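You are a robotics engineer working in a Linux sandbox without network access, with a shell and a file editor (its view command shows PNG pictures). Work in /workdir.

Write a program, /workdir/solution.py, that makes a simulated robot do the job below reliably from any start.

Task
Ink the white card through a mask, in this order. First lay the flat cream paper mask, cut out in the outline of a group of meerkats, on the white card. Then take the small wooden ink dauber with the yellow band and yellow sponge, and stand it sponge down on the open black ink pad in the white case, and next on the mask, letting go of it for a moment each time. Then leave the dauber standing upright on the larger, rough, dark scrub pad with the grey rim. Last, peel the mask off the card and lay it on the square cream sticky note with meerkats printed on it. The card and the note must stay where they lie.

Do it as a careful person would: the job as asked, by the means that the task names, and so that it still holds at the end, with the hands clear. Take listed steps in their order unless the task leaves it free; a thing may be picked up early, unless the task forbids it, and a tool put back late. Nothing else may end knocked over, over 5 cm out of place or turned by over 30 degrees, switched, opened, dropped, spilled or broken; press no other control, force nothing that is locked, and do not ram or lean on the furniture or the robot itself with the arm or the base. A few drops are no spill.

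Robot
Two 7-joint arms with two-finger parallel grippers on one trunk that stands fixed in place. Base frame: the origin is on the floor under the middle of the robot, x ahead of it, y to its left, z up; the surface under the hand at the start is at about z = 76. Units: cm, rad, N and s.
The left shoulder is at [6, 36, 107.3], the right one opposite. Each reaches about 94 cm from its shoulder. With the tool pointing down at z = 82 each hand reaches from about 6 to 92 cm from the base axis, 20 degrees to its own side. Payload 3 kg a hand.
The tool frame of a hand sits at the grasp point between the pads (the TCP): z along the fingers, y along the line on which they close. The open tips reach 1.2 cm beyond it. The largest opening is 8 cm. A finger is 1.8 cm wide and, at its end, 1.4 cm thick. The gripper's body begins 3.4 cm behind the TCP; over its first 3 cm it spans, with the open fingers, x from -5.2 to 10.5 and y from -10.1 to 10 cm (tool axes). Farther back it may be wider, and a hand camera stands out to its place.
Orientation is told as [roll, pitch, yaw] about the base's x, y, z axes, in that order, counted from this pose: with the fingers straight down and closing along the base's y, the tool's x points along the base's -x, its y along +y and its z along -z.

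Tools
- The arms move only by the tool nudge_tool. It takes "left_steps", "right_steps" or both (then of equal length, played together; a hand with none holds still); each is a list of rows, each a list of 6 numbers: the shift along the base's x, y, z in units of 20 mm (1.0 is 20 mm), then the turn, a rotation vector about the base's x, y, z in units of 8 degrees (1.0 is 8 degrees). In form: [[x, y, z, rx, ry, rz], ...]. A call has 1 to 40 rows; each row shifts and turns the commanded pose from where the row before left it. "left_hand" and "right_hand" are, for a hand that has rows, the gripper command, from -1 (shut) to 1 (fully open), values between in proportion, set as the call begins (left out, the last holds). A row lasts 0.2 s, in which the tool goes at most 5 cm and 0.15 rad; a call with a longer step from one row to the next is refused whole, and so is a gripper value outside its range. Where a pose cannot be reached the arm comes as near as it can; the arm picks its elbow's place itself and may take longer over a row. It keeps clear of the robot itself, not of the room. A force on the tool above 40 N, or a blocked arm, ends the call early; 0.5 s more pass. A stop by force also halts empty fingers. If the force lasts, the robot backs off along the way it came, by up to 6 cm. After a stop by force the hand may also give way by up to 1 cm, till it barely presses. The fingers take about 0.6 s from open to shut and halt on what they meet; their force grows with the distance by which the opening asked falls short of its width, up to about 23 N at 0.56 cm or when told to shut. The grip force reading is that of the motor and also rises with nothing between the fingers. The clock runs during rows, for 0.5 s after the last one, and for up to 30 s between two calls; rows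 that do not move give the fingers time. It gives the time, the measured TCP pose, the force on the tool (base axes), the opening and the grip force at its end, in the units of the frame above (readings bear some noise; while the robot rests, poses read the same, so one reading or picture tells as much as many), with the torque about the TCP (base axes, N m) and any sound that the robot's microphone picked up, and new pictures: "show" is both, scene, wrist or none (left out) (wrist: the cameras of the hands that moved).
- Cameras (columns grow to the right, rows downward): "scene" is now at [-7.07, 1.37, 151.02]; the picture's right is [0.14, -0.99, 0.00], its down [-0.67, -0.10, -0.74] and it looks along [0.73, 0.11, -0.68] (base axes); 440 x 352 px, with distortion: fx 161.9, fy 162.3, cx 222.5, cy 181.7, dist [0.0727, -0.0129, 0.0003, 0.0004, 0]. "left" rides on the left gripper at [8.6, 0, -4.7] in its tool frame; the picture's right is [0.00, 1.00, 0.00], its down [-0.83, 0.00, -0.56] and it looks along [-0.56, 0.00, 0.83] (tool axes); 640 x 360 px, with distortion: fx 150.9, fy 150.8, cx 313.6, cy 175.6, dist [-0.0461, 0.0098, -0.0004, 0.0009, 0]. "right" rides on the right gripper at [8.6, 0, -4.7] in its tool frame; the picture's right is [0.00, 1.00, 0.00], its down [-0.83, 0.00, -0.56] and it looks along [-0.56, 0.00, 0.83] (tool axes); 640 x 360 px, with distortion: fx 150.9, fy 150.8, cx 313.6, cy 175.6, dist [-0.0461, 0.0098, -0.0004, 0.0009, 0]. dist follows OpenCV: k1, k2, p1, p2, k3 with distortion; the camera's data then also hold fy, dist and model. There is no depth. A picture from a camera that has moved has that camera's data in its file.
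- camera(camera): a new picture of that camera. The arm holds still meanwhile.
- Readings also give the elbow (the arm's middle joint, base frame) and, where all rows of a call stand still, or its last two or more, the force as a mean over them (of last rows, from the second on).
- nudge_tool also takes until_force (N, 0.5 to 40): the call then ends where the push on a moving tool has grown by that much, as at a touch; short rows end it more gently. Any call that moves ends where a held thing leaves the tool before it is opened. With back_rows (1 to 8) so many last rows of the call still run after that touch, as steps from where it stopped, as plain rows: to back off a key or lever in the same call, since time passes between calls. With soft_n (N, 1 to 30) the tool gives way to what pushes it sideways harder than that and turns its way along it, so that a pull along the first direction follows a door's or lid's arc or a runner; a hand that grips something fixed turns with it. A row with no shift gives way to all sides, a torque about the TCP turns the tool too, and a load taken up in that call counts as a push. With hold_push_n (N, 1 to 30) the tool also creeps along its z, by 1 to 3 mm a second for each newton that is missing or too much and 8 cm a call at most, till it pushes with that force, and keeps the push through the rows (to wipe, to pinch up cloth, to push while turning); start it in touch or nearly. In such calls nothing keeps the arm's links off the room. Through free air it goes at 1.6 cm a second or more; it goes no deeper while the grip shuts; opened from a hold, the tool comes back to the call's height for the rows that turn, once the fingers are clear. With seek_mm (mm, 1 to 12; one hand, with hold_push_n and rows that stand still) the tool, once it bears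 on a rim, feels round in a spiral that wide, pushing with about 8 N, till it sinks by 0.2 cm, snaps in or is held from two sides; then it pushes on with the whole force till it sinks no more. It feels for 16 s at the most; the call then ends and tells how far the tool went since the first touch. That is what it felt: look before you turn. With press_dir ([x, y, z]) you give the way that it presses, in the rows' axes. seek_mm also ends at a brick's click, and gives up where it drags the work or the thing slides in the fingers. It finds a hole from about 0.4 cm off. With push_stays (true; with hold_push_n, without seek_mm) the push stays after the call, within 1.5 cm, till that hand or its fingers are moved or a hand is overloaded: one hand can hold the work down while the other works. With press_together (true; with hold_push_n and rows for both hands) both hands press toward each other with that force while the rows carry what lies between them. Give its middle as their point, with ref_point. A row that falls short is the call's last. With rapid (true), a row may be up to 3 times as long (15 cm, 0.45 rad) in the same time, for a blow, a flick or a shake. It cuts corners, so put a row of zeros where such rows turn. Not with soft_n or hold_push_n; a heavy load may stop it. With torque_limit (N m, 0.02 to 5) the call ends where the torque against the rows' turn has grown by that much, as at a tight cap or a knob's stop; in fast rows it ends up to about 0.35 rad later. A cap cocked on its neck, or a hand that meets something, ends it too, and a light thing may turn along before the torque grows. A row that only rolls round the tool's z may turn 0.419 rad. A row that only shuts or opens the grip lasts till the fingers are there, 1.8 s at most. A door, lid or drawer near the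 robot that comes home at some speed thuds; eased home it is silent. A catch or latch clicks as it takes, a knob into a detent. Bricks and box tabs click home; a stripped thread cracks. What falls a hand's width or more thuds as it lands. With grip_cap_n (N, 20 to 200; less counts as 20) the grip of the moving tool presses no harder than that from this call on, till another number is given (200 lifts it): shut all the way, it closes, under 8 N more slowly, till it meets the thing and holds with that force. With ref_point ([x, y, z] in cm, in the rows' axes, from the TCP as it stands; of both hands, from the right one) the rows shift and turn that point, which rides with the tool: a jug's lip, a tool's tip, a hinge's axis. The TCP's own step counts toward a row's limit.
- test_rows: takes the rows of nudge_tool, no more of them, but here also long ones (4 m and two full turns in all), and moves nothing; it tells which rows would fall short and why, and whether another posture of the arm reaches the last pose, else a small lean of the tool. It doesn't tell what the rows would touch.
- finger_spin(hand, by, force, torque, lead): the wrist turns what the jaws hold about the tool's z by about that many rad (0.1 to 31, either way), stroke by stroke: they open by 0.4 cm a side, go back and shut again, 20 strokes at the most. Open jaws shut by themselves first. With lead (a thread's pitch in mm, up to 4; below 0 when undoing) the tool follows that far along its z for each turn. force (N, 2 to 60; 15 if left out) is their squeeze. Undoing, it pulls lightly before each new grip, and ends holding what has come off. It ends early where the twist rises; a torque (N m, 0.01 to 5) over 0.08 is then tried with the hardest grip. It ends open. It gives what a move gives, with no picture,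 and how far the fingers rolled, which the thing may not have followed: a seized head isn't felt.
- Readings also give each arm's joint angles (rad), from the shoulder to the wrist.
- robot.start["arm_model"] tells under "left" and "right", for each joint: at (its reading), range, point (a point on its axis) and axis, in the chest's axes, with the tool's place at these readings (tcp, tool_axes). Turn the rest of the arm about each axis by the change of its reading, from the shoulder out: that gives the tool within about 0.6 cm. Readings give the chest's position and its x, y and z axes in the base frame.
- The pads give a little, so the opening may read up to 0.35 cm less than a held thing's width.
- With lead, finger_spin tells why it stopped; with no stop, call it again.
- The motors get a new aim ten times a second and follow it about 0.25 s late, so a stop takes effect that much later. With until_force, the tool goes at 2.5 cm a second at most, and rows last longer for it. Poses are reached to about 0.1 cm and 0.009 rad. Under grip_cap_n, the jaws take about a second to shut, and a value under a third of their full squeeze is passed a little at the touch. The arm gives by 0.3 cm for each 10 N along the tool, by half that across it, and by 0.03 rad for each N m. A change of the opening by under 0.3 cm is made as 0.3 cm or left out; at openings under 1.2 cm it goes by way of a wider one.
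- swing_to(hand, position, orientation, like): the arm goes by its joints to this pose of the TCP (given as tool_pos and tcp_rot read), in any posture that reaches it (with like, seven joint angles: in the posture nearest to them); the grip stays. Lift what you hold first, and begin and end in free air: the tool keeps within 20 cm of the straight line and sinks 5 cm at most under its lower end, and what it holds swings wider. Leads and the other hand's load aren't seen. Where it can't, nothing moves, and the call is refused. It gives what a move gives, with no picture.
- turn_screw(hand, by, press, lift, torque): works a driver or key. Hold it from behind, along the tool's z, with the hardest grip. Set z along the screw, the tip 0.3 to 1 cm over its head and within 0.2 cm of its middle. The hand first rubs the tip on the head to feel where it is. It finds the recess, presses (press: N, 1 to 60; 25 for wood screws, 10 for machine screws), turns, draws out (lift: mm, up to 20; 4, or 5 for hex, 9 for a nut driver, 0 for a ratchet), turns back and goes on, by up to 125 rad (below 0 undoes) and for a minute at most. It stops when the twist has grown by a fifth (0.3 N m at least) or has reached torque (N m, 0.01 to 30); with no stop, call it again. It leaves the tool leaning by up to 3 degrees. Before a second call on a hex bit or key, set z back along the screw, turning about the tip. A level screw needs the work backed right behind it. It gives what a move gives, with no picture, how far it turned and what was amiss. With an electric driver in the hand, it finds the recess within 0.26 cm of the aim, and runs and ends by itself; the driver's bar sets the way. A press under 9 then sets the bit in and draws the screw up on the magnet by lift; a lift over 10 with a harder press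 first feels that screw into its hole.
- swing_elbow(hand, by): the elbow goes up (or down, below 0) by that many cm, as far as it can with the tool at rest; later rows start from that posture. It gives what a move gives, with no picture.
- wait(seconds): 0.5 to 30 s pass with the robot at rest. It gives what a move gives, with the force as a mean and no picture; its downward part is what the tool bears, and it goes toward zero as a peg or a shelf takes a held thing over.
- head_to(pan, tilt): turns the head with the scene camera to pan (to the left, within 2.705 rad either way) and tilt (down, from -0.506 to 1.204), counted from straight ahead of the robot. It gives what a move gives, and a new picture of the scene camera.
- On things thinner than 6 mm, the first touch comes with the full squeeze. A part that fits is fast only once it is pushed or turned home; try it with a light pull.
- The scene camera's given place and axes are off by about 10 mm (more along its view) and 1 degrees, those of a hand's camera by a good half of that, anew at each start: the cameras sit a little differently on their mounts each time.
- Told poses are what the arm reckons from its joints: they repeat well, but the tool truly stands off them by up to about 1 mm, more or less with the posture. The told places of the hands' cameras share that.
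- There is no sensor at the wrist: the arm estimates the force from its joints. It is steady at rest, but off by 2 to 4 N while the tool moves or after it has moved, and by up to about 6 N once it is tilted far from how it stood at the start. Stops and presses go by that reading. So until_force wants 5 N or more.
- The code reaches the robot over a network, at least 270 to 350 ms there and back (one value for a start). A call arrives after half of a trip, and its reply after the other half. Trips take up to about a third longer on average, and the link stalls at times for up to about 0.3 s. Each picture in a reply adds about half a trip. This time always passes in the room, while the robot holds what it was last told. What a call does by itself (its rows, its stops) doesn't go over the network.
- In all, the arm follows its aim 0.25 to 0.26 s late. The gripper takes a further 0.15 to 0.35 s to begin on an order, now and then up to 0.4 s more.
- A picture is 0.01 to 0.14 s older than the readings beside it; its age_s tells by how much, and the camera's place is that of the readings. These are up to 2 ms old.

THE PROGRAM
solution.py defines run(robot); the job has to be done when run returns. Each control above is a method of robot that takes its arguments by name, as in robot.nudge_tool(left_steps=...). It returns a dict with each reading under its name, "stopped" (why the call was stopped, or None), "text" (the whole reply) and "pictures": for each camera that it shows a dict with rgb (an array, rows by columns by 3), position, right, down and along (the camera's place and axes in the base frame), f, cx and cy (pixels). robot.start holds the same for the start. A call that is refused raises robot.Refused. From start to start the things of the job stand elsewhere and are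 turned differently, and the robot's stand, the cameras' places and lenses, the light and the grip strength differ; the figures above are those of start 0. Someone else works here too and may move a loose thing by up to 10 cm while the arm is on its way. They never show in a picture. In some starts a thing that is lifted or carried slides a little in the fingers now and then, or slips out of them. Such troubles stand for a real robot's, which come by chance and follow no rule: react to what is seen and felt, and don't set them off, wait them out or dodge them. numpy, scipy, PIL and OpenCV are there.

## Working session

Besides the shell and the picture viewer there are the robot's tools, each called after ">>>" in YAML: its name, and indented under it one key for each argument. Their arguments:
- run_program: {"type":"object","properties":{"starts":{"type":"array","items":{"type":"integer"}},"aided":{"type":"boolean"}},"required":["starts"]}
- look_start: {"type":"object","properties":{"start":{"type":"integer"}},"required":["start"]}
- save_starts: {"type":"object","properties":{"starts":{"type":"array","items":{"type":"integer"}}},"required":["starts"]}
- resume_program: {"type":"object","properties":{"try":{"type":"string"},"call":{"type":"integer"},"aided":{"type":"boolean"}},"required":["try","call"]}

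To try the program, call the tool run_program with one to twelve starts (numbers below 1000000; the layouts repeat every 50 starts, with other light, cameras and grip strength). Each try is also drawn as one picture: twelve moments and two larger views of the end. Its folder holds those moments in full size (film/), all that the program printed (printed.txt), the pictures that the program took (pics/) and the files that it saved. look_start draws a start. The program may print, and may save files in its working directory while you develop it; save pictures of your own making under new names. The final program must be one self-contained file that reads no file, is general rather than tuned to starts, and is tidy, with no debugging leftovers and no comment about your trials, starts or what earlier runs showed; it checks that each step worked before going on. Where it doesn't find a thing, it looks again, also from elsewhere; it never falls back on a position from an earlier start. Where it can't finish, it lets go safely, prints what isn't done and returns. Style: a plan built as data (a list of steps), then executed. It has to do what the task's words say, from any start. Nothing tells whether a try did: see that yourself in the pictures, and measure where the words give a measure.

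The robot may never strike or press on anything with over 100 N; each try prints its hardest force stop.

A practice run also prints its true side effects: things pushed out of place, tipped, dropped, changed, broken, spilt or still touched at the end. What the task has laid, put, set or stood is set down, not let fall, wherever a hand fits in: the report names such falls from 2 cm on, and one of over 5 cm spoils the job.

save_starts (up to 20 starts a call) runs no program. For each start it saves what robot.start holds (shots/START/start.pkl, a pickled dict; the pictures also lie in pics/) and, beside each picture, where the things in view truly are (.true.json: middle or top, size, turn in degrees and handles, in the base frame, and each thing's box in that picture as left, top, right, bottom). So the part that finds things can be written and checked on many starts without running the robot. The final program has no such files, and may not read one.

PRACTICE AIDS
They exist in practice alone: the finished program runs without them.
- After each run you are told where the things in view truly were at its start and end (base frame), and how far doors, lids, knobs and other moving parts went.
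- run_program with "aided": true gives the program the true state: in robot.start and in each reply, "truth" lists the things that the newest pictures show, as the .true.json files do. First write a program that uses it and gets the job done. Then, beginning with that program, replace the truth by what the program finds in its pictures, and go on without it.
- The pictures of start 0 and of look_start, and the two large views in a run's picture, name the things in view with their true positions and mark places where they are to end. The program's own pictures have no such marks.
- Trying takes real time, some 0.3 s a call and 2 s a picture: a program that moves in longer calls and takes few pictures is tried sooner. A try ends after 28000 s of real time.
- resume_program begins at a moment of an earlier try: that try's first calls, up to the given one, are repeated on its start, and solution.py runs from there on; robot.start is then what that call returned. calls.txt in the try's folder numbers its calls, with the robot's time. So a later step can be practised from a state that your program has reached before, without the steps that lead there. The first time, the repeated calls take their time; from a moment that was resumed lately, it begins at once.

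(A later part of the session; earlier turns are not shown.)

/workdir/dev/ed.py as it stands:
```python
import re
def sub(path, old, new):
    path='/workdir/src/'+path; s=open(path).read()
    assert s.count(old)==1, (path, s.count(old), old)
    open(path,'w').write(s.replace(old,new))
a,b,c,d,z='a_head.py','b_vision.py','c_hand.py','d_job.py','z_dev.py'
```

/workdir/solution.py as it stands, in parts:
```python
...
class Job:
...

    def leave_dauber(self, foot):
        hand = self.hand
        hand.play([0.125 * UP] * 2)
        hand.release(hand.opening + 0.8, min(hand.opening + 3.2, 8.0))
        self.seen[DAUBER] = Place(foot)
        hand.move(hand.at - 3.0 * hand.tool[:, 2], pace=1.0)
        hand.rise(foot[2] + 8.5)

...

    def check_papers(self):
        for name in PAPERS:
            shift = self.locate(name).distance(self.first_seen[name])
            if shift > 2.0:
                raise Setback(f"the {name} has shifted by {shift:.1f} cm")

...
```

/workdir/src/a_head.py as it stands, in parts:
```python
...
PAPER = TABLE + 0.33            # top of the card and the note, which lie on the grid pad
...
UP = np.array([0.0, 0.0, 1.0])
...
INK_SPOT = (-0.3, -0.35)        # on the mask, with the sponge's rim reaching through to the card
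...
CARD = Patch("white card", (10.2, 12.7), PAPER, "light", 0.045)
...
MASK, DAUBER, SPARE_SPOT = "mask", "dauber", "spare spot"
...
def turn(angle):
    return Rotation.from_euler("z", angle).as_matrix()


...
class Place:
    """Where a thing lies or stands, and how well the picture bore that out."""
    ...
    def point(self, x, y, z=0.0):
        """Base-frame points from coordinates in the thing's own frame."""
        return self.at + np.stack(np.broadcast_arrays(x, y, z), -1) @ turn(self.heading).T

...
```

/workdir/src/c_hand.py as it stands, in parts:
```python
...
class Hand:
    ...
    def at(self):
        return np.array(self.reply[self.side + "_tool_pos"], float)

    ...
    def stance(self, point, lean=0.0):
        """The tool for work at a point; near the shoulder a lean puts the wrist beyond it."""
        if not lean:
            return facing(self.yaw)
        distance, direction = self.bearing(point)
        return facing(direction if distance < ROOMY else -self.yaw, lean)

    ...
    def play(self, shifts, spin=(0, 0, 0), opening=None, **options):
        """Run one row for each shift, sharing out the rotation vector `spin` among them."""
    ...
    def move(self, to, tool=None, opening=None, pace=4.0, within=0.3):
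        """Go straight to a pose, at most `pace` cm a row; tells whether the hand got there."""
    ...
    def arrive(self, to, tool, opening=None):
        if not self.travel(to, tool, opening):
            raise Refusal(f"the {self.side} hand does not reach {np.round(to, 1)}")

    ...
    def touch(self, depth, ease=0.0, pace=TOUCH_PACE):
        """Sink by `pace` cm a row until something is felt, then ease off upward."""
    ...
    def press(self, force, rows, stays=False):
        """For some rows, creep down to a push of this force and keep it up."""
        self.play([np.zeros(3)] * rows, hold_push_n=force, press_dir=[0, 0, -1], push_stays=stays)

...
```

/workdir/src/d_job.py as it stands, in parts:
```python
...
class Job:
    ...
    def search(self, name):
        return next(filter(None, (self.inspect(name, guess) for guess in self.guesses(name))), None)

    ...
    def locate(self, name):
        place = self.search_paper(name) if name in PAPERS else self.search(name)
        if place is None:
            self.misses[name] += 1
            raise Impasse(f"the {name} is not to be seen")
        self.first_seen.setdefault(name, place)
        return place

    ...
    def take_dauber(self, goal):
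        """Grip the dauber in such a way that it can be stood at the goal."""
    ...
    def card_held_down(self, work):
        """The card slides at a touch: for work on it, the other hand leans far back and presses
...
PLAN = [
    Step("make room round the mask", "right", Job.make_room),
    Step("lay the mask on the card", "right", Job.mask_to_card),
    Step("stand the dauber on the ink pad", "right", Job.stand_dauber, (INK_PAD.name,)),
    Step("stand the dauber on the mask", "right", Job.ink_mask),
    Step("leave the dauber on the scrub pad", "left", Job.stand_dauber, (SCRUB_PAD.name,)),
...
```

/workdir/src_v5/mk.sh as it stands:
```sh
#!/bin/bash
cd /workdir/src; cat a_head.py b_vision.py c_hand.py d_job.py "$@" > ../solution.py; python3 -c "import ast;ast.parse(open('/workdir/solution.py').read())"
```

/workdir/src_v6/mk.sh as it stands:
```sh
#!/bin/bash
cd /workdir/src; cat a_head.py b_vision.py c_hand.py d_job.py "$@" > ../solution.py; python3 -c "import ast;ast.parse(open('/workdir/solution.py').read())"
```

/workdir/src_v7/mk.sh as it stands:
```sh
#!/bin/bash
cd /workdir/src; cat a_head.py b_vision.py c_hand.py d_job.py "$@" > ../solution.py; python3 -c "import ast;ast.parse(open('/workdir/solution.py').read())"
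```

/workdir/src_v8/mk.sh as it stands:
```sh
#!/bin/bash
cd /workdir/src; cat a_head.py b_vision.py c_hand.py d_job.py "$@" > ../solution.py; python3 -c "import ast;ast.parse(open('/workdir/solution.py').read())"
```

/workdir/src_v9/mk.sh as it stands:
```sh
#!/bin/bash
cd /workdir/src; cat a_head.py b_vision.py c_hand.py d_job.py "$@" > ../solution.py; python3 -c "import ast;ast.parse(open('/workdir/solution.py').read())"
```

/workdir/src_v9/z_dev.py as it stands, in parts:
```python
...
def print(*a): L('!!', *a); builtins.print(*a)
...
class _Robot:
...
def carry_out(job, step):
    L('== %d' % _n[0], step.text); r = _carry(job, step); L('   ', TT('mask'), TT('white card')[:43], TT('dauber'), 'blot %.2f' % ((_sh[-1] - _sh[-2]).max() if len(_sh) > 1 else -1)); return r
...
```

```bash
cd /workdir; cat > dev/sp.py <<'E'
import sys,glob,re
for d in sorted(sum([glob.glob(f'/workdir/runs/{r}_*') for r in sys.argv[1].split(',')],[])):
    L=[l for l in open(d+'/log.txt') if l.startswith('  .')]
    for i,l in enumerate(L):
        if re.search(r' r16 ',l) and 78<float(l.split()[3].strip('[]').split(',')[2])<80 and any(' l8 ' in x for x in L[i-6:i]):
            P=[[float(v) for v in x.split()[3].strip('[]').split(',')] for x in L[i-1:i+3]]
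            F=[x.split()[5] for x in L[i-1:i+3]]
            print(d[-12:], ' '.join('%.2f'%p[2] for p in P), 'dxy %.2f %.2f'%(P[1][0]-P[0][0],P[1][1]-P[0][1]), ' '.join(F), L[i-1].split()[6],L[i].split()[6], '40!' if 'limit' in L[i+1]+L[i]+L[i+2] else '')
E
python3 dev/sp.py 097,099,103,104,105
```

```text
097_start106 79.16 79.11 79.11 79.08 dxy 0.15 0.11 F[-0,-0,0] F[-1,0,10] F[1,-0,5] F[0,0,-0] w1.30 w1.28 
097_start108 79.13 79.05 79.09 79.11 dxy 0.08 0.08 F[1,-2,2] F[1,-2,10] F[1,-2,5] F[-0,-3,-0] w1.29 w1.29 
097_start115 79.11 79.06 79.06 79.09 dxy 0.19 0.13 F[-0,-1,0] F[-0,-1,10] F[-1,-1,8] F[-0,-1,0] w1.28 w1.28 
097_start117 79.10 79.04 79.05 79.06 dxy 0.28 0.18 F[0,-3,1] F[1,0,10] F[-0,0,9] F[1,0,-1] w1.28 w1.28 
097_start119 79.17 79.12 79.09 79.08 dxy 0.10 0.02 F[-3,-1,-1] F[-4,0,9] F[-1,0,6] F[-1,2,0] w1.28 w1.25 
097_start120 79.12 79.04 79.03 79.06 dxy 0.22 0.06 F[-0,0,2] F[-1,1,10] F[0,-1,7] F[1,1,0] w1.29 w1.25 
099_start121 79.10 79.08 79.06 79.07 dxy 0.14 0.06 F[-1,-1,1] F[-1,-1,10] F[0,-2,7] F[0,-2,1] w1.26 w1.26 
099_start122 79.11 79.09 79.09 79.08 dxy 0.18 0.02 F[0,-1,0] F[-1,-2,9] F[-2,-1,8] F[-0,-0,0] w1.26 w1.26 
099_start123 79.06 79.02 79.07 79.09 dxy 0.16 0.11 F[-0,2,-0] F[-0,1,10] F[0,0,7] F[-1,2,-0] w1.27 w1.27 
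099_start124 79.15 79.03 79.02 79.01 dxy 0.08 0.12 F[2,1,1] F[2,-0,10] F[1,0,7] F[2,0,-1] w1.33 w1.27 
099_start125 79.03 79.02 79.05 79.08 dxy 0.08 0.05 F[1,2,4] F[1,1,9] F[2,1,7] F[0,0,0] w1.25 w1.25 
099_start126 79.15 79.00 79.01 79.03 dxy 0.20 -0.01 F[-3,1,1] F[-3,2,10] F[-1,1,7] F[-1,1,0] w1.30 w1.25 
099_start127 79.09 79.05 79.07 79.10 dxy 0.00 0.19 F[1,-1,1] F[0,1,10] F[0,1,6] F[0,2,-1] w1.26 w1.26 
099_start128 79.10 79.02 79.02 79.03 dxy 0.28 0.04 F[0,1,-2] F[3,1,11] F[3,2,9] F[-0,-1,-2] w1.28 w1.28 
103_start123 79.12 79.01 79.03 79.04 dxy 0.18 0.14 F[-2,-0,1] F[-2,0,9] F[-2,0,8] F[-1,0,-1] w1.30 w1.24 
103_start125 79.08 79.06 79.06 79.08 dxy 0.04 -0.02 F[0,1,3] F[-0,-1,10] F[0,1,5] F[1,1,2] w1.27 w1.27 
103_start129 79.10 79.03 79.07 79.12 dxy 0.11 0.14 F[1,0,1] F[0,1,10] F[-0,-0,7] F[-0,0,-1] w1.28 w1.28 
103_start131 79.11 79.04 79.06 79.09 dxy 0.15 0.10 F[2,0,-1] F[2,-2,10] F[1,-2,8] F[1,-1,-0] w1.26 w1.26 
103_start132 79.14 79.03 79.03 79.03 dxy 0.17 0.08 F[-2,-2,2] F[-1,-2,10] F[-1,-2,7] F[-2,-1,2] w1.31 w1.26 
103_start133 79.11 79.09 79.09 79.12 dxy 0.10 0.00 F[1,1,1] F[2,2,10] F[2,2,7] F[1,2,-0] w1.26 w1.26 
103_start134 79.08 79.04 79.04 79.06 dxy 0.14 0.08 F[1,-0,0] F[2,1,10] F[2,0,6] F[1,-0,-0] w1.27 w1.27 
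103_start135 79.15 79.13 79.15 79.16 dxy 0.08 0.14 F[-2,-0,1] F[-1,-0,10] F[-1,0,8] F[-1,0,2] w1.28 w1.28 
104_start136 79.13 78.97 79.00 79.03 dxy 0.17 -0.01 F[-1,-0,4] F[1,1,11] F[0,1,7] F[1,0,-1] w1.32 w1.24 
104_start137 79.15 79.10 79.14 79.15 dxy 0.02 0.06 F[-1,-1,4] F[-1,1,10] F[-1,1,5] F[-0,-0,0] w1.28 w1.28 
104_start138 79.14 79.06 79.06 79.03 dxy 0.13 0.05 F[-0,-1,2] F[0,0,10] F[1,-1,6] F[-0,-0,-0] w1.28 w1.28 
104_start139 79.14 79.10 79.11 79.10 dxy 0.17 0.08 F[-0,0,-0] F[-0,-0,10] F[0,2,7] F[-1,0,-1] w1.29 w1.28 
104_start150 79.13 79.09 79.10 79.13 dxy 0.21 0.09 F[-0,1,3] F[0,0,10] F[-1,-0,7] F[0,-1,1] w1.27 w1.27 
104_start151 79.17 79.10 79.12 79.17 dxy 0.22 0.20 F[-1,-0,0] F[-0,1,10] F[-1,-0,6] F[-1,0,-2] w1.27 w1.25 
104_start152 79.15 79.13 79.12 79.09 dxy 0.21 0.05 F[-0,1,2] F[1,-0,10] F[0,-0,8] F[-0,0,-1] w1.29 w1.29 
104_start153 79.02 78.94 79.10 78.97 dxy 0.22 0.11 F[-0,1,-1] F[0,1,10] F[2,2,8] F[1,1,-1] w1.26 w1.24 
104_start154 79.13 79.07 79.07 79.10 dxy 0.09 0.13 F[-1,0,2] F[-2,-0,9] F[-1,0,6] F[-1,-1,0] w1.30 w1.27 
104_start155 79.17 79.14 79.08 79.10 dxy -0.04 0.03 F[-2,0,4] F[-5,0,9] F[0,1,4] F[-1,1,0] w1.30 w1.30 
104_start156 79.20 79.08 79.10 79.12 dxy 0.12 0.05 F[-1,1,2] F[-1,1,10] F[-0,1,7] F[0,0,-1] w1.28 w1.28 
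104_start157 79.30 79.04 79.06 79.09 dxy 0.06 0.04 F[0,1,3] F[1,0,11] F[-0,-0,8] F[0,-0,1] w1.33 w1.24 
105_start108 79.15 79.09 79.06 79.08 dxy 0.00 0.12 F[0,-0,0] F[-3,-1,10] F[1,-2,4] F[1,-3,0] w1.29 w1.29 
105_start126 79.22 79.01 79.00 78.98 dxy 0.17 0.09 F[-1,-1,0] F[-2,-0,10] F[-1,-1,7] F[-1,-0,1] w1.34 w1.25 
105_start158 79.12 79.10 79.11 79.12 dxy 0.11 0.04 F[1,1,1] F[0,3,9] F[0,2,7] F[1,2,-0] w1.30 w1.27 
105_start159 79.15 79.06 79.09 79.10 dxy 0.10 0.05 F[-2,-1,2] F[-0,-3,10] F[2,-3,6] F[1,-3,2] w1.30 w1.27 
105_start160 79.11 79.08 79.11 79.09 dxy 0.14 0.04 F[1,0,2] F[2,0,9] F[3,0,7] F[2,0,0] w1.29 w1.29 
105_start161 79.17 79.06 79.08 79.11 dxy 0.22 0.09 F[0,0,1] F[1,2,11] F[2,0,8] F[2,-0,-2] w1.30 w1.27 
105_start162 79.11 79.02 79.08 79.08 dxy 0.32 0.11 F[1,0,1] F[4,3,10] F[4,2,7] F[1,2,-2] w1.29 w1.26 
105_start163 79.16 79.04 79.03 79.06 dxy 0.14 0.01 F[-1,-0,-0] F[-0,-1,10] F[-0,-1,6] F[-0,-0,0] w1.26 w1.26 
105_start164 79.05 79.02 79.05 83.06 dxy 0.11 0.22 F[2,1,1] F[-0,2,10] F[1,2,4] F[1,1,1] w1.29 w1.26 40!
105_start164 79.12 79.07 79.06 79.06 dxy 0.11 0.12 F[2,3,0] F[1,3,10] F[2,2,8] F[2,1,0] w1.29 w1.29 
105_start165 79.17 79.03 79.06 83.10 dxy 0.16 0.08 F[1,1,0] F[2,-1,10] F[1,-0,1] F[1,0,-2] w1.32 w1.25 40!
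105_start165 79.26 79.01 79.03 79.06 dxy 0.20 0.05 F[-1,-0,1] F[-0,1,10] F[2,0,4] F[2,0,-0] w1.32 w1.23 
```

```bash
cd /workdir; cat > src/y_pin3.py <<'E'

def _corners(name): return np.array(_truth[name]['own_corners'])
# name: touch pace, ease rows
_V = {'A': (0.125, 2), 'S': (0.02, 10)}
def run(robot):
    robot = _Robot(robot); job = Job(robot)
    for step in PLAN[:3]:
        if not carry_out(job, step): return
    h = job.hand
    rng = np.random.default_rng(int(robot.start['left_tool_pos'][0] * 100))
    job.locate(CARD.name); goal = job.locate(MASK); job.take_dauber(goal); goal = job.locate(MASK)
    lean, height = job.grasp
    with job.card_held_down(goal):
        for k in range(24):
            for name, (pace, rows) in _V.items():
                m0, c0 = _corners('flat meerkat mask'), _corners('white stamped card')
                d = m0[0] - m0[1]; hd = math.atan2(d[1], d[0]) - math.pi / 2
                mask = Place(np.append(m0[:2, :2].mean(0) + 1.4 * turn(hd)[:2, 0], PAPER), hd)
                j = rng.normal(0, 0.12, 2); foot = mask.point(INK_SPOT[0] + j[0], INK_SPOT[1] + j[1]); tag = ''; ph = 'go'; z = [0, 0]
                tool = turn(goal.heading) @ h.stance(foot, lean)
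                try:
                    if k == 0 and name == 'A': h.arrive(foot + (height + 1.6) * UP, tool)
                    h.move(foot + (height + (1.0 if pace > 0.1 else 0.45)) * UP, tool, pace=0.3, within=0.15)
                    ph = 'touch'; h.touch(1.8, pace=pace); z[0] = h.at[2]
                    if 'limit' in h.reply['stopped']: tag = '!touch'
                    ph = 'press'; h.press(10, 16); z[1] = h.at[2]
                    ph = 'ease'; h.play([0.25 / rows * UP] * rows)
                    ph = 'lift'; h.play([0.1 * UP] * 3 + [0.4 * UP] * 2, show='wrist')
                except Slip: L('P slip'); return
                except Setback as e:
                    tag = '!' + ph; h.play([0.4 * UP] * 3, show='wrist')
                m1, c1 = _corners('flat meerkat mask'), _corners('white stamped card')
                L('P', name, '%.2f' % np.linalg.norm((m1 - m0)[:2], axis=1).max(), '%.2f %.2f' % tuple(z), '%.2f' % np.linalg.norm(c1 - c0, axis=1).max(), 'up%.1f' % (m1[:2, 2].max() - PAPER), tag, _n[0])
                if m1[:2, 2].max() - PAPER > 0.4: L('P stuck'); return
E
cd src; ./mk.sh z_dev.py y_pin3.py
```

```text
(no output)
```

>>> run_program:
  starts: [164,165,153,160,162]
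  aided: true

```text
start 164: the program ran to its end; ended at 1063 s after 400 calls; force stops 5, the hardest at 40 N; side effects: yellow dauber is still touched; picture: runs/106_start164/film.png
truly, at the start (base frame, cm): flat meerkat mask middle [41.4, 5.0, 76.0], its own corners [[40.0, 8.4, 76.0], [40.0, 1.6, 76.0], [43.9, 3.8, 76.0], [44.1, 4.9, 76.0]], 100% lying open; white stamped card middle [55.9, 10.5, 76.3], its own corners [[50.8, 16.9, 76.3], [50.8, 4.2, 76.3], [61.0, 4.2, 76.3], [61.0, 16.9, 76.3]], 100% lying open; yellow ink dauber middle [23.6, -10.3, 78.5], turned 51.0 degrees; black ink pad middle [69.3, -11.2, 77.7], turned -84.0 degrees; stamp scrub pad middle [50.9, 36.5, 76.7], turned 30.0 degrees; stamped sticky note middle [53.8, -4.3, 76.5], its own corners [[50.0, -0.5, 76.3], [50.0, -8.1, 76.3], [57.6, -8.1, 76.8], [57.5, -0.5, 76.8]], 100% lying open; ink pad lid middle [69.3, -11.2, 76.7], turned -84.0 degrees; grid paper pad middle [61.7, 2.9, 76.1], turned -90.0 degrees; blue cap middle [71.0, 48.0, 77.6], turned -90.0 degrees; blue ink cube middle [71.0, 48.0, 76.8], turned -90.0 degrees; meerkat stamp middle [69.1, 14.4, 78.3], turned -87.0 degrees; red cap middle [69.0, 55.0, 77.6], turned -90.0 degrees; large acrylic block middle [69.8, 13.9, 77.1], turned -86.0 degrees; lid of the red ink pad middle [64.7, -40.0, 77.7], turned to -0.0 degrees (shut 0.0, open 170.0); red ink cube middle [69.0, 55.0, 76.8], turned -90.0 degrees; red ink pad middle [65.0, -40.0, 76.7], turned -90.0 degrees
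truly, at the end (base frame, cm): flat meerkat mask middle [55.2, 8.0, 76.4], its own corners [[53.9, 11.4, 76.4], [53.9, 4.6, 76.4], [57.1, 6.8, 76.9], [57.1, 7.9, 77.0]], 100% lying open; white stamped card middle [56.0, 10.5, 76.3], its own corners [[51.1, 17.0, 76.3], [50.8, 4.3, 76.3], [61.0, 4.0, 76.3], [61.3, 16.7, 76.3]], 100% lying open; yellow ink dauber middle [52.5, 1.6, 84.6], turned 46.0 degrees; black ink pad middle [69.3, -11.1, 77.7], turned -84.0 degrees; stamp scrub pad middle [50.9, 36.5, 76.7], turned 30.0 degrees; stamped sticky note middle [53.8, -4.3, 76.5], its own corners [[50.0, -0.5, 76.3], [50.1, -8.1, 76.3], [57.6, -8.0, 76.8], [57.5, -0.4, 76.8]], 100% lying open; grid paper pad middle [61.7, 2.9, 76.1], turned -90.0 degrees; meerkat stamp middle [69.2, 14.4, 78.3], turned -87.0 degrees; large acrylic block middle [69.9, 13.9, 77.1], turned -86.0 degrees; ink pad lid middle [69.3, -11.2, 76.7], turned -84.0 degrees; grass cling stamp middle [87.6, -1.0, 76.2], turned -84.0 degrees; star cling stamp middle [87.6, -8.5, 76.2], turned -100.0 degrees; long acrylic block middle [88.0, 11.0, 76.8], turned -87.0 degrees; blue cap middle [71.0, 48.0, 77.6], turned -90.0 degrees; blue ink cube middle [71.0, 48.0, 76.8], turned -90.0 degrees; red cap middle [69.0, 55.0, 77.6], turned -90.0 degrees
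truly, parts that move: lid of the red ink pad turns from 0 (shut) to 170 (open) degrees: -0 at the start, -0 to -0 on the way, -0 at the end

start 165: the program ran to its end; ended at 1035 s after 401 calls; force stops 6, the hardest at 40 N; side effects: yellow dauber is still touched; picture: runs/106_start165/film.png
truly, at the start (base frame, cm): flat meerkat mask middle [41.4, -5.0, 76.0], its own corners [[40.0, -1.6, 76.0], [40.0, -8.4, 76.0], [43.9, -6.2, 76.0], [44.1, -5.1, 76.0]], 100% lying open; white stamped card middle [55.9, 0.5, 76.3], its own corners [[50.8, 6.9, 76.3], [50.8, -5.8, 76.3], [61.0, -5.8, 76.3], [61.0, 6.9, 76.3]], 100% lying open; yellow ink dauber middle [38.6, -39.5, 78.5], turned -46.0 degrees; black ink pad middle [69.3, -21.2, 77.7], turned -84.0 degrees; stamp scrub pad middle [44.2, 29.9, 76.7], turned 103.0 degrees; stamped sticky note middle [53.8, -14.3, 76.5], its own corners [[50.0, -10.5, 76.3], [50.0, -18.1, 76.3], [57.6, -18.1, 76.8], [57.5, -10.5, 76.8]], 100% lying open; ink pad lid middle [69.3, -21.2, 76.7], turned -84.0 degrees; meerkat stamp middle [69.1, 4.4, 78.3], turned -87.0 degrees; grid paper pad middle [61.7, -7.1, 76.1], turned -90.0 degrees; cream card middle [51.5, -51.0, 76.0], its own corners [[47.5, -46.0, 76.0], [48.1, -56.4, 76.0], [55.5, -56.1, 76.0], [54.9, -45.6, 76.0]], 100% lying open; large acrylic block middle [69.8, 3.9, 77.1], turned -86.0 degrees; lid of the red ink pad middle [64.7, -50.0, 77.7], turned to -0.0 degrees (shut 0.0, open 170.0); blue cap middle [71.0, 38.0, 77.6], turned -90.0 degrees; red ink pad middle [65.0, -50.0, 76.7], turned -90.0 degrees; blue ink cube middle [71.0, 38.0, 76.8], turned -90.0 degrees; red cap middle [69.0, 45.0, 77.6], turned -90.0 degrees
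truly, at the end (base frame, cm): flat meerkat mask middle [55.0, -2.1, 76.4], its own corners [[53.8, 1.4, 76.4], [53.5, -5.4, 76.4], [56.5, -3.4, 76.9], [56.6, -2.3, 77.0]], 100% lying open; white stamped card middle [55.9, 0.3, 76.3], its own corners [[51.2, 6.9, 76.3], [50.4, -5.7, 76.3], [60.6, -6.3, 76.3], [61.3, 6.3, 76.3]], 100% lying open; yellow ink dauber middle [52.7, -8.3, 84.6], turned -44.0 degrees; black ink pad middle [69.4, -21.1, 77.7], turned -84.0 degrees; stamp scrub pad middle [44.2, 29.9, 76.7], turned 103.0 degrees; stamped sticky note middle [53.8, -14.3, 76.5], its own corners [[50.0, -10.5, 76.3], [50.0, -18.1, 76.3], [57.6, -18.1, 76.8], [57.5, -10.5, 76.8]], 100% lying open; grid paper pad middle [61.7, -7.1, 76.1], turned -90.0 degrees; meerkat stamp middle [69.2, 4.4, 78.3], turned -87.0 degrees; large acrylic block middle [69.8, 3.9, 77.1], turned -86.0 degrees; ink pad lid middle [69.4, -21.2, 76.7], turned -84.0 degrees; disc magnet middle [51.3, 58.6, 77.4], turned -90.0 degrees; disc magnet middle [54.0, 58.6, 77.4], turned -90.0 degrees; red cap middle [69.0, 45.0, 77.6], turned -90.0 degrees; grass cling stamp middle [87.6, -11.0, 76.2], turned -84.0 degrees; red ink cube middle [69.0, 45.0, 76.8], turned -90.0 degrees; blue cap middle [71.0, 38.0, 77.6], turned -90.0 degrees
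truly, parts that move: lid of the red ink pad turns from 0 (shut) to 170 (open) degrees: -0 at the start, -0 to -0 on the way, -0 at the end; lid of the blue ink pad turns from 0 (shut) to 170 (open) degrees: -0 at the start, -0 to -0 on the way, -0 at the end

start 153: the program ran to its end; ended at 1030 s after 392 calls; force stops 0; side effects: yellow dauber is still touched; picture: runs/106_start153/film.png
truly, at the start (base frame, cm): flat meerkat mask middle [41.4, 0.0, 76.0], its own corners [[40.0, 3.4, 76.0], [40.0, -3.4, 76.0], [43.9, -1.2, 76.0], [44.1, -0.1, 76.0]], 100% lying open; white stamped card middle [55.9, 5.5, 76.3], its own corners [[50.8, 11.9, 76.3], [50.8, -0.8, 76.3], [61.0, -0.8, 76.3], [61.0, 11.9, 76.3]], 100% lying open; yellow ink dauber middle [34.3, -23.3, 78.5], turned 70.0 degrees; black ink pad middle [69.3, -16.2, 77.7], turned -84.0 degrees; stamp scrub pad middle [30.8, 41.6, 76.7], turned 180.0 degrees; stamped sticky note middle [53.8, -9.3, 76.5], its own corners [[50.0, -5.5, 76.3], [50.0, -13.1, 76.3], [57.6, -13.1, 76.8], [57.5, -5.5, 76.8]], 100% lying open; meerkat stamp middle [69.1, 9.4, 78.3], turned -87.0 degrees; large acrylic block middle [69.8, 8.9, 77.1], turned -86.0 degrees; ink pad lid middle [69.3, -16.2, 76.7], turned -84.0 degrees; grid paper pad middle [61.7, -2.1, 76.1], turned -90.0 degrees; lid of the red ink pad middle [64.7, -45.0, 77.7], turned to -0.0 degrees (shut 0.0, open 170.0); red ink pad middle [65.0, -45.0, 76.7], turned -90.0 degrees; cream card middle [51.5, -46.0, 76.0], its own corners [[47.5, -41.0, 76.0], [48.1, -51.4, 76.0], [55.5, -51.1, 76.0], [54.9, -40.6, 76.0]], 100% lying open; wooden sun stamp middle [82.5, -42.0, 77.2], turned -86.0 degrees; blue cap middle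 [71.0, 43.0, 77.6], turned -90.0 degrees; birthday cling stamp middle [87.5, -23.0, 76.2], turned -88.0 degrees
truly, at the end (base frame, cm): flat meerkat mask middle [55.1, 2.9, 76.4], its own corners [[53.7, 6.3, 76.4], [53.8, -0.4, 76.4], [56.9, 1.8, 77.1], [56.9, 2.9, 77.1]], 100% lying open; white stamped card middle [56.0, 5.5, 76.3], its own corners [[50.9, 11.8, 76.3], [51.0, -0.9, 76.3], [61.2, -0.8, 76.3], [61.0, 11.9, 76.3]], 100% lying open; yellow ink dauber middle [52.7, -3.3, 84.7], turned 63.0 degrees; black ink pad middle [69.5, -16.2, 77.7], turned -84.0 degrees; stamp scrub pad middle [30.8, 41.6, 76.7], turned 180.0 degrees; stamped sticky note middle [53.9, -9.3, 76.5], its own corners [[50.1, -5.5, 76.3], [50.1, -13.1, 76.3], [57.6, -13.1, 76.8], [57.6, -5.5, 76.8]], 100% lying open; grid paper pad middle [61.8, -2.1, 76.1], turned -91.0 degrees; meerkat stamp middle [69.3, 9.3, 78.3], turned -87.0 degrees; large acrylic block middle [70.0, 8.8, 77.1], turned -87.0 degrees; ink pad lid middle [69.4, -16.2, 76.7], turned -84.0 degrees; disc magnet middle [51.3, 63.6, 77.4], turned -90.0 degrees; grass cling stamp middle [87.6, -6.0, 76.2], turned -84.0 degrees; disc magnet middle [54.0, 63.6, 77.4], turned -90.0 degrees; blue cap middle [71.0, 43.0, 77.6], turned -90.0 degrees; red cap middle [69.0, 50.0, 77.6], turned -90.0 degrees; star cling stamp middle [87.6, -13.5, 76.2], turned -100.0 degrees
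truly, parts that move: lid of the red ink pad turns from 0 (shut) to 170 (open) degrees: -0 at the start, -0 to -0 on the way, -0 at the end

start 160: the program ran to its end; ended at 1069 s after 408 calls; force stops 4, the hardest at 40 N; side effects: yellow dauber is still touched; picture: runs/106_start160/film.png
truly, at the start (base frame, cm): flat meerkat mask middle [51.4, -10.0, 76.0], its own corners [[50.0, -6.6, 76.0], [50.0, -13.4, 76.0], [53.9, -11.2, 76.0], [54.1, -10.1, 76.0]], 100% lying open; white stamped card middle [65.9, -4.5, 76.3], its own corners [[60.8, 1.9, 76.3], [60.8, -10.8, 76.3], [71.0, -10.8, 76.3], [71.0, 1.9, 76.3]], 100% lying open; yellow ink dauber middle [47.1, -26.9, 78.5], turned -39.0 degrees; black ink pad middle [79.3, -26.2, 77.7], turned -84.0 degrees; stamp scrub pad middle [36.3, 21.6, 76.7], turned 180.0 degrees; stamped sticky note middle [63.8, -19.3, 76.5], its own corners [[60.0, -15.5, 76.3], [60.0, -23.1, 76.3], [67.6, -23.1, 76.8], [67.5, -15.5, 76.8]], 100% lying open; meerkat stamp middle [79.1, -0.6, 78.3], turned -87.0 degrees; large acrylic block middle [79.8, -1.1, 77.1], turned -86.0 degrees; blue cap middle [81.0, 33.0, 77.6], turned -90.0 degrees; blue ink cube middle [81.0, 33.0, 76.8], turned -90.0 degrees; grid paper pad middle [71.7, -12.1, 76.1], turned -90.0 degrees; red cap middle [79.0, 40.0, 77.6], turned -90.0 degrees; red ink cube middle [79.0, 40.0, 76.8], turned -90.0 degrees; cream card middle [61.5, -56.0, 76.0], its own corners [[57.5, -51.0, 76.0], [58.1, -61.4, 76.0], [65.5, -61.1, 76.0], [64.9, -50.6, 76.0]], 100% lying open; ink pad lid middle [79.3, -26.2, 76.7], turned -84.0 degrees
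truly, at the end (base frame, cm): flat meerkat mask middle [65.3, -7.3, 76.4], its own corners [[63.9, -3.9, 76.4], [64.0, -10.7, 76.4], [67.1, -8.6, 77.0], [67.2, -7.5, 77.0]], 100% lying open; white stamped card middle [66.4, -4.9, 76.3], its own corners [[61.5, 1.6, 76.3], [61.2, -11.1, 76.3], [71.3, -11.4, 76.3], [71.6, 1.3, 76.3]], 100% lying open; yellow ink dauber middle [62.7, -13.3, 84.6], turned -44.0 degrees; black ink pad middle [79.4, -26.2, 77.7], turned -84.0 degrees; stamp scrub pad middle [36.3, 21.6, 76.7], turned 180.0 degrees; stamped sticky note middle [63.9, -19.3, 76.5], its own corners [[60.1, -15.5, 76.3], [60.1, -23.1, 76.3], [67.6, -23.1, 76.8], [67.6, -15.5, 76.8]], 100% lying open; grid paper pad middle [71.7, -12.1, 76.1], turned -90.0 degrees; meerkat stamp middle [79.2, -0.6, 78.3], turned -87.0 degrees; large acrylic block middle [79.9, -1.1, 77.1], turned -86.0 degrees; ink pad lid middle [79.4, -26.2, 76.7], turned -84.0 degrees; disc magnet middle [61.3, 53.6, 77.4], turned -90.0 degrees; disc magnet middle [64.0, 53.6, 77.4], turned -90.0 degrees; grass cling stamp middle [97.6, -16.0, 76.2], turned -84.0 degrees; star cling stamp middle [97.6, -23.5, 76.2], turned -100.0 degrees; long acrylic block middle [98.0, -4.0, 76.8], turned -87.0 degrees; birthday cling stamp middle [97.5, -33.0, 76.2], turned -88.0 degrees
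truly, parts that move: lid of the red ink pad turns from 0 (shut) to 170 (open) degrees: -0 at the start, -0 to -0 on the way, -0 at the end

start 162: the program ran to its end; ended at 1053 s after 391 calls; force stops 0; side effects: yellow dauber is still touched; picture: runs/106_start162/film.png
truly, at the start (base frame, cm): flat meerkat mask middle [46.4, 0.0, 76.0], its own corners [[45.0, 3.4, 76.0], [45.0, -3.4, 76.0], [48.9, -1.2, 76.0], [49.1, -0.1, 76.0]], 100% lying open; white stamped card middle [60.9, 5.6, 76.3], its own corners [[55.8, 11.9, 76.3], [55.8, -0.8, 76.3], [66.0, -0.8, 76.3], [66.0, 11.9, 76.3]], 100% lying open; yellow ink dauber middle [33.5, -12.6, 78.5], turned 52.0 degrees; black ink pad middle [74.3, -16.2, 77.7], turned -84.0 degrees; stamp scrub pad middle [36.2, 12.0, 76.7], turned -81.0 degrees; stamped sticky note middle [58.8, -9.3, 76.5], its own corners [[55.0, -5.5, 76.3], [55.0, -13.1, 76.3], [62.6, -13.0, 76.8], [62.5, -5.4, 76.8]], 100% lying open; cream card middle [56.5, -46.0, 76.0], its own corners [[52.5, -41.0, 76.0], [53.1, -51.4, 76.0], [60.5, -51.0, 76.0], [59.9, -40.6, 76.0]], 100% lying open; lid of the red ink pad middle [69.7, -45.0, 77.7], turned to -0.0 degrees (shut 0.0, open 170.0); red ink pad middle [70.0, -45.0, 76.7], turned -90.0 degrees; meerkat stamp middle [74.1, 9.4, 78.3], turned -87.0 degrees; ink pad lid middle [74.3, -16.2, 76.7], turned -84.0 degrees; large acrylic block middle [74.8, 8.9, 77.1], turned -86.0 degrees; grid paper pad middle [66.7, -2.1, 76.1], turned -90.0 degrees; blue card middle [56.0, -60.0, 76.0], its own corners [[52.7, -54.5, 76.0], [51.9, -65.0, 76.0], [59.3, -65.5, 76.0], [60.1, -55.0, 76.0]], 100% lying open; lid of the blue ink pad middle [69.7, -60.0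, 77.7], turned to -0.0 degrees (shut 0.0, open 170.0); blue ink pad middle [70.0, -60.0, 76.7], turned -90.0 degrees
truly, at the end (base frame, cm): flat meerkat mask middle [60.2, 3.2, 76.4], its own corners [[59.0, 6.7, 76.4], [58.7, 0.0, 76.4], [62.2, 1.9, 76.8], [62.2, 3.0, 76.9]], 100% lying open; white stamped card middle [61.1, 5.6, 76.3], its own corners [[56.1, 11.9, 76.3], [56.1, -0.8, 76.3], [66.2, -0.8, 76.3], [66.2, 11.9, 76.3]], 100% lying open; yellow ink dauber middle [57.6, -3.2, 84.6], turned 43.0 degrees; black ink pad middle [74.5, -16.3, 77.7], turned -84.0 degrees; stamp scrub pad middle [36.2, 12.0, 76.7], turned -81.0 degrees; stamped sticky note middle [58.9, -9.3, 76.5], its own corners [[55.2, -5.5, 76.3], [55.2, -13.1, 76.3], [62.7, -13.1, 76.8], [62.7, -5.5, 76.8]], 100% lying open; grid paper pad middle [66.8, -2.1, 76.1], turned -91.0 degrees; meerkat stamp middle [74.4, 9.3, 78.3], turned -87.0 degrees; large acrylic block middle [75.1, 8.8, 77.1], turned -87.0 degrees; ink pad lid middle [74.4, -16.3, 76.7], turned -84.0 degrees; grass cling stamp middle [92.6, -6.0, 76.2], turned -84.0 degrees; disc magnet middle [56.3, 63.6, 77.4], turned -90.0 degrees; long acrylic block middle [93.0, 6.0, 76.8], turned -87.0 degrees; disc magnet middle [59.0, 63.6, 77.4], turned -90.0 degrees; red cap middle [74.0, 50.0, 77.6], turned -90.0 degrees; blue cap middle [76.0, 43.0, 77.6], turned -90.0 degrees
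truly, parts that move: lid of the red ink pad turns from 0 (shut) to 170 (open) degrees: -0 at the start, -0 to -0 on the way, -0 at the end; lid of the blue ink pad turns from 0 (shut) to 170 (open) degrees: -0 at the start, -0 to -0 on the way, -0 at the end
```

```bash
cd /workdir; for v in A S; do echo "$v n=$(cat runs/106_*/log.txt | grep -c "^P $v ")  stops=$(cat runs/106_*/log.txt | grep "^P $v " | grep -c '!')"; done; grep -E '^P .*!' runs/106_*/log.txt | cut -c14-; echo; grep -h '^P' runs/106_*/log.txt | awk '$3>0.3||$6>0.3' | head -20
```

```text
A n=120  stops=6
S n=120  stops=9
t160/log.txt:P S 0.10 79.07 79.02 0.10 up0.1 !ease 169
t160/log.txt:P A 0.00 79.09 0.00 0.00 up0.1 !press 323
t160/log.txt:P S 0.00 79.10 79.05 0.10 up0.1 !lift 340
t160/log.txt:P A 0.10 79.08 79.07 0.00 up0.1 !ease 366
t164/log.txt:P S 0.00 79.03 0.00 0.10 up0.1 !press 217
t164/log.txt:P A 0.00 79.06 79.01 0.00 up0.1 !ease 232
t164/log.txt:P S 0.00 79.10 0.00 0.10 up0.1 !press 310
t164/log.txt:P S 0.00 79.04 79.02 0.10 up0.1 !ease 341
t164/log.txt:P S 0.00 79.04 79.02 0.10 up0.1 !ease 375
t165/log.txt:P A 0.00 79.14 79.03 0.10 up0.1 !ease 172
t165/log.txt:P S 0.00 79.06 79.04 0.10 up0.1 !ease 187
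t165/log.txt:P S 0.00 79.13 79.01 0.10 up0.1 !ease 288
t165/log.txt:P S 0.14 79.09 79.02 0.14 up0.1 !ease 358
t165/log.txt:P A 0.00 79.07 0.00 0.10 up0.1 !press 362
t165/log.txt:P A 0.10 79.05 79.04 0.10 up0.1 !ease 372
```

```bash
cd /workdir; python3 - <<'E'
exec(open('/workdir/dev/ed.py').read())
sub(d,'''    def leave_dauber(self, foot):
        hand = self.hand
        hand.play([0.125 * UP] * 2)
''','''    def leave_dauber(self, foot):
        """Ease off and let go; a jolt as the sponge springs back is no reason to hold on."""
        hand = self.hand
        with contextlib.suppress(Setback):
            hand.play([0.125 * UP] * 2)
''')
sub(d,'''    def check_papers(self):
''','''    def check_papers(self):
        """See that the card and the note lie where they were first seen."""
''')
E
cd src; ./mk.sh; cd ..; awk 'length>100' solution.py; wc -l solution.py; grep -n -E 'truth|open\(|pickle|print\(' solution.py; python3 -m pyflakes solution.py 2>&1 | head; grep -n -B3 -A1 '^# -----' solution.py | head -30; cp solution.py dev/final_a.py
```

```text
1133 solution.py
1116:            print(f"{step.text}: {setback}")
1129:            print("Not done:", "; ".join(left.text for left in PLAN[number:]))
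python3.13: No module named pyflakes
127-        return float(np.linalg.norm(self.at[:2] - other.at[:2]))
128-
129-
130:# ---------------------------------------------------------------- seeing
131-
--
420-            shift = best.along(DAUBER_BAND) - askew.along(DAUBER_BAND)
421-            variants.append(replace(askew, at=best.at + shift * (1, 1, 0)))
422-    return max([best, *(match_dauber(view, yellow, place) for place in variants)], key=score_of)
423:# ---------------------------------------------------------------- moving
424-
--
603-        self.travel(np.array([42, 38 * self.outward, 100]), facing(0))
604-
605-
606:# ---------------------------------------------------------------- the job
607-
```

```bash
cd /workdir; printf '\n\n' >> src/b_vision.py; cd src; ./mk.sh; cd ..; python3 - <<'E'
import ast,re,collections
s=open('/workdir/solution.py').read(); t=ast.parse(s)
words=collections.Counter(re.findall(r'[A-Za-z_]\w*',s))
names=set()
for n in ast.walk(t):
    if isinstance(n,(ast.FunctionDef,ast.ClassDef)): names.add(n.name)
    if isinstance(n,ast.Name) and isinstance(n.ctx,ast.Store): names.add(n.id)
    if isinstance(n,(ast.Import,ast.ImportFrom)): names|={a.asname or a.name for a in n.names}
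print('used once:',[n for n in names if words[n]<2])
print([l for l in s.split('\n') if l!=l.rstrip()], repr(s[-60:]), len(re.findall(r'\n{4,}',s)))
E
grep -n '#' solution.py | grep -v '# ---' | cut -c1-125; cp solution.py dev/final_a.py; md5sum solution.py
```

```text
used once: ['run']
[] ' with contextlib.suppress(Setback):\n            hand.park()\n' 0
19:PAPER = TABLE + 0.33            # top of the card and the note, which lie on the grid pad
20:FINGER_TIP = 1.18               # how far the fingertips reach beyond the tool's centre point
22:CRUISE = TABLE + 8.2            # hand height at which even a held thing clears the others
23:# Distances from the shoulder's axis with the fingers down: the least, an easy one, the most.
25:TOUCH_PACE, CARD_PACE = 0.125, 0.02     # cm a row; a finger that lands faster kicks the card
29:# The mask's outline about its middle; x runs from the straight base to the tall meerkat's head.
38:INK_SPOT = (-0.3, -0.35)        # on the mask, with the sponge's rim reaching through to the card
39:CARD_SPOT = (-0.7, -2.35)       # on the card, leaving the other hand room to hold its edge
41:NOTE_FLAT = -1.1                # the middle of the note's flat part; its far end curls up
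43:# The dauber from its sponge up: height, radius and yellowness.
49:WAIST_GRIP, KNOB_GRIP = 2.85, 4.0       # heights of the grasp above the sponge
60:    rim: tuple = (0.5, 0.5)     # how far the whole thing reaches beyond the rectangle
109:    slope: float = 0.0          # how far a dauber is off lying level, or off standing upright
438:        self.yaw = -self.outward * math.pi / 2      # at work the camera looks in from outside
610:# Close looks at a thing: how far beyond it, to its side and above it the hand stands, and the
611:# camera's quarter turns inward.
614:# Where a hand searches: x, y counted outward, z and the quarter turns.
618:SEARCH_SHIFTS = ((0, 0, 0), (5, -6, 0), (-3, -3, 3), (3, 0, 5))     # one for each new search
619:# Grips on an awkwardly fallen dauber: how far toward its upper end and to its side, the turn in
620:# degrees from closing across it, and the opening.
624:# Tries at the mask: how much of its head has to be turned up, how far a fingertip bites in if it
625:# isn't, the fingertips' gap above the ground, and the least opening that shows a sound pinch.
628:LEAN = 0.35                     # toward the camera, as far as that still clears the low things
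629:BACK_LEAN = -0.7                # the other way, for work that is close to the shoulder
630:HOLDING_LEAN = -0.83            # and as far as the table allows, to keep clear of the other hand
f75190b3d624b729f26090f7ecd26ef3  solution.py
```

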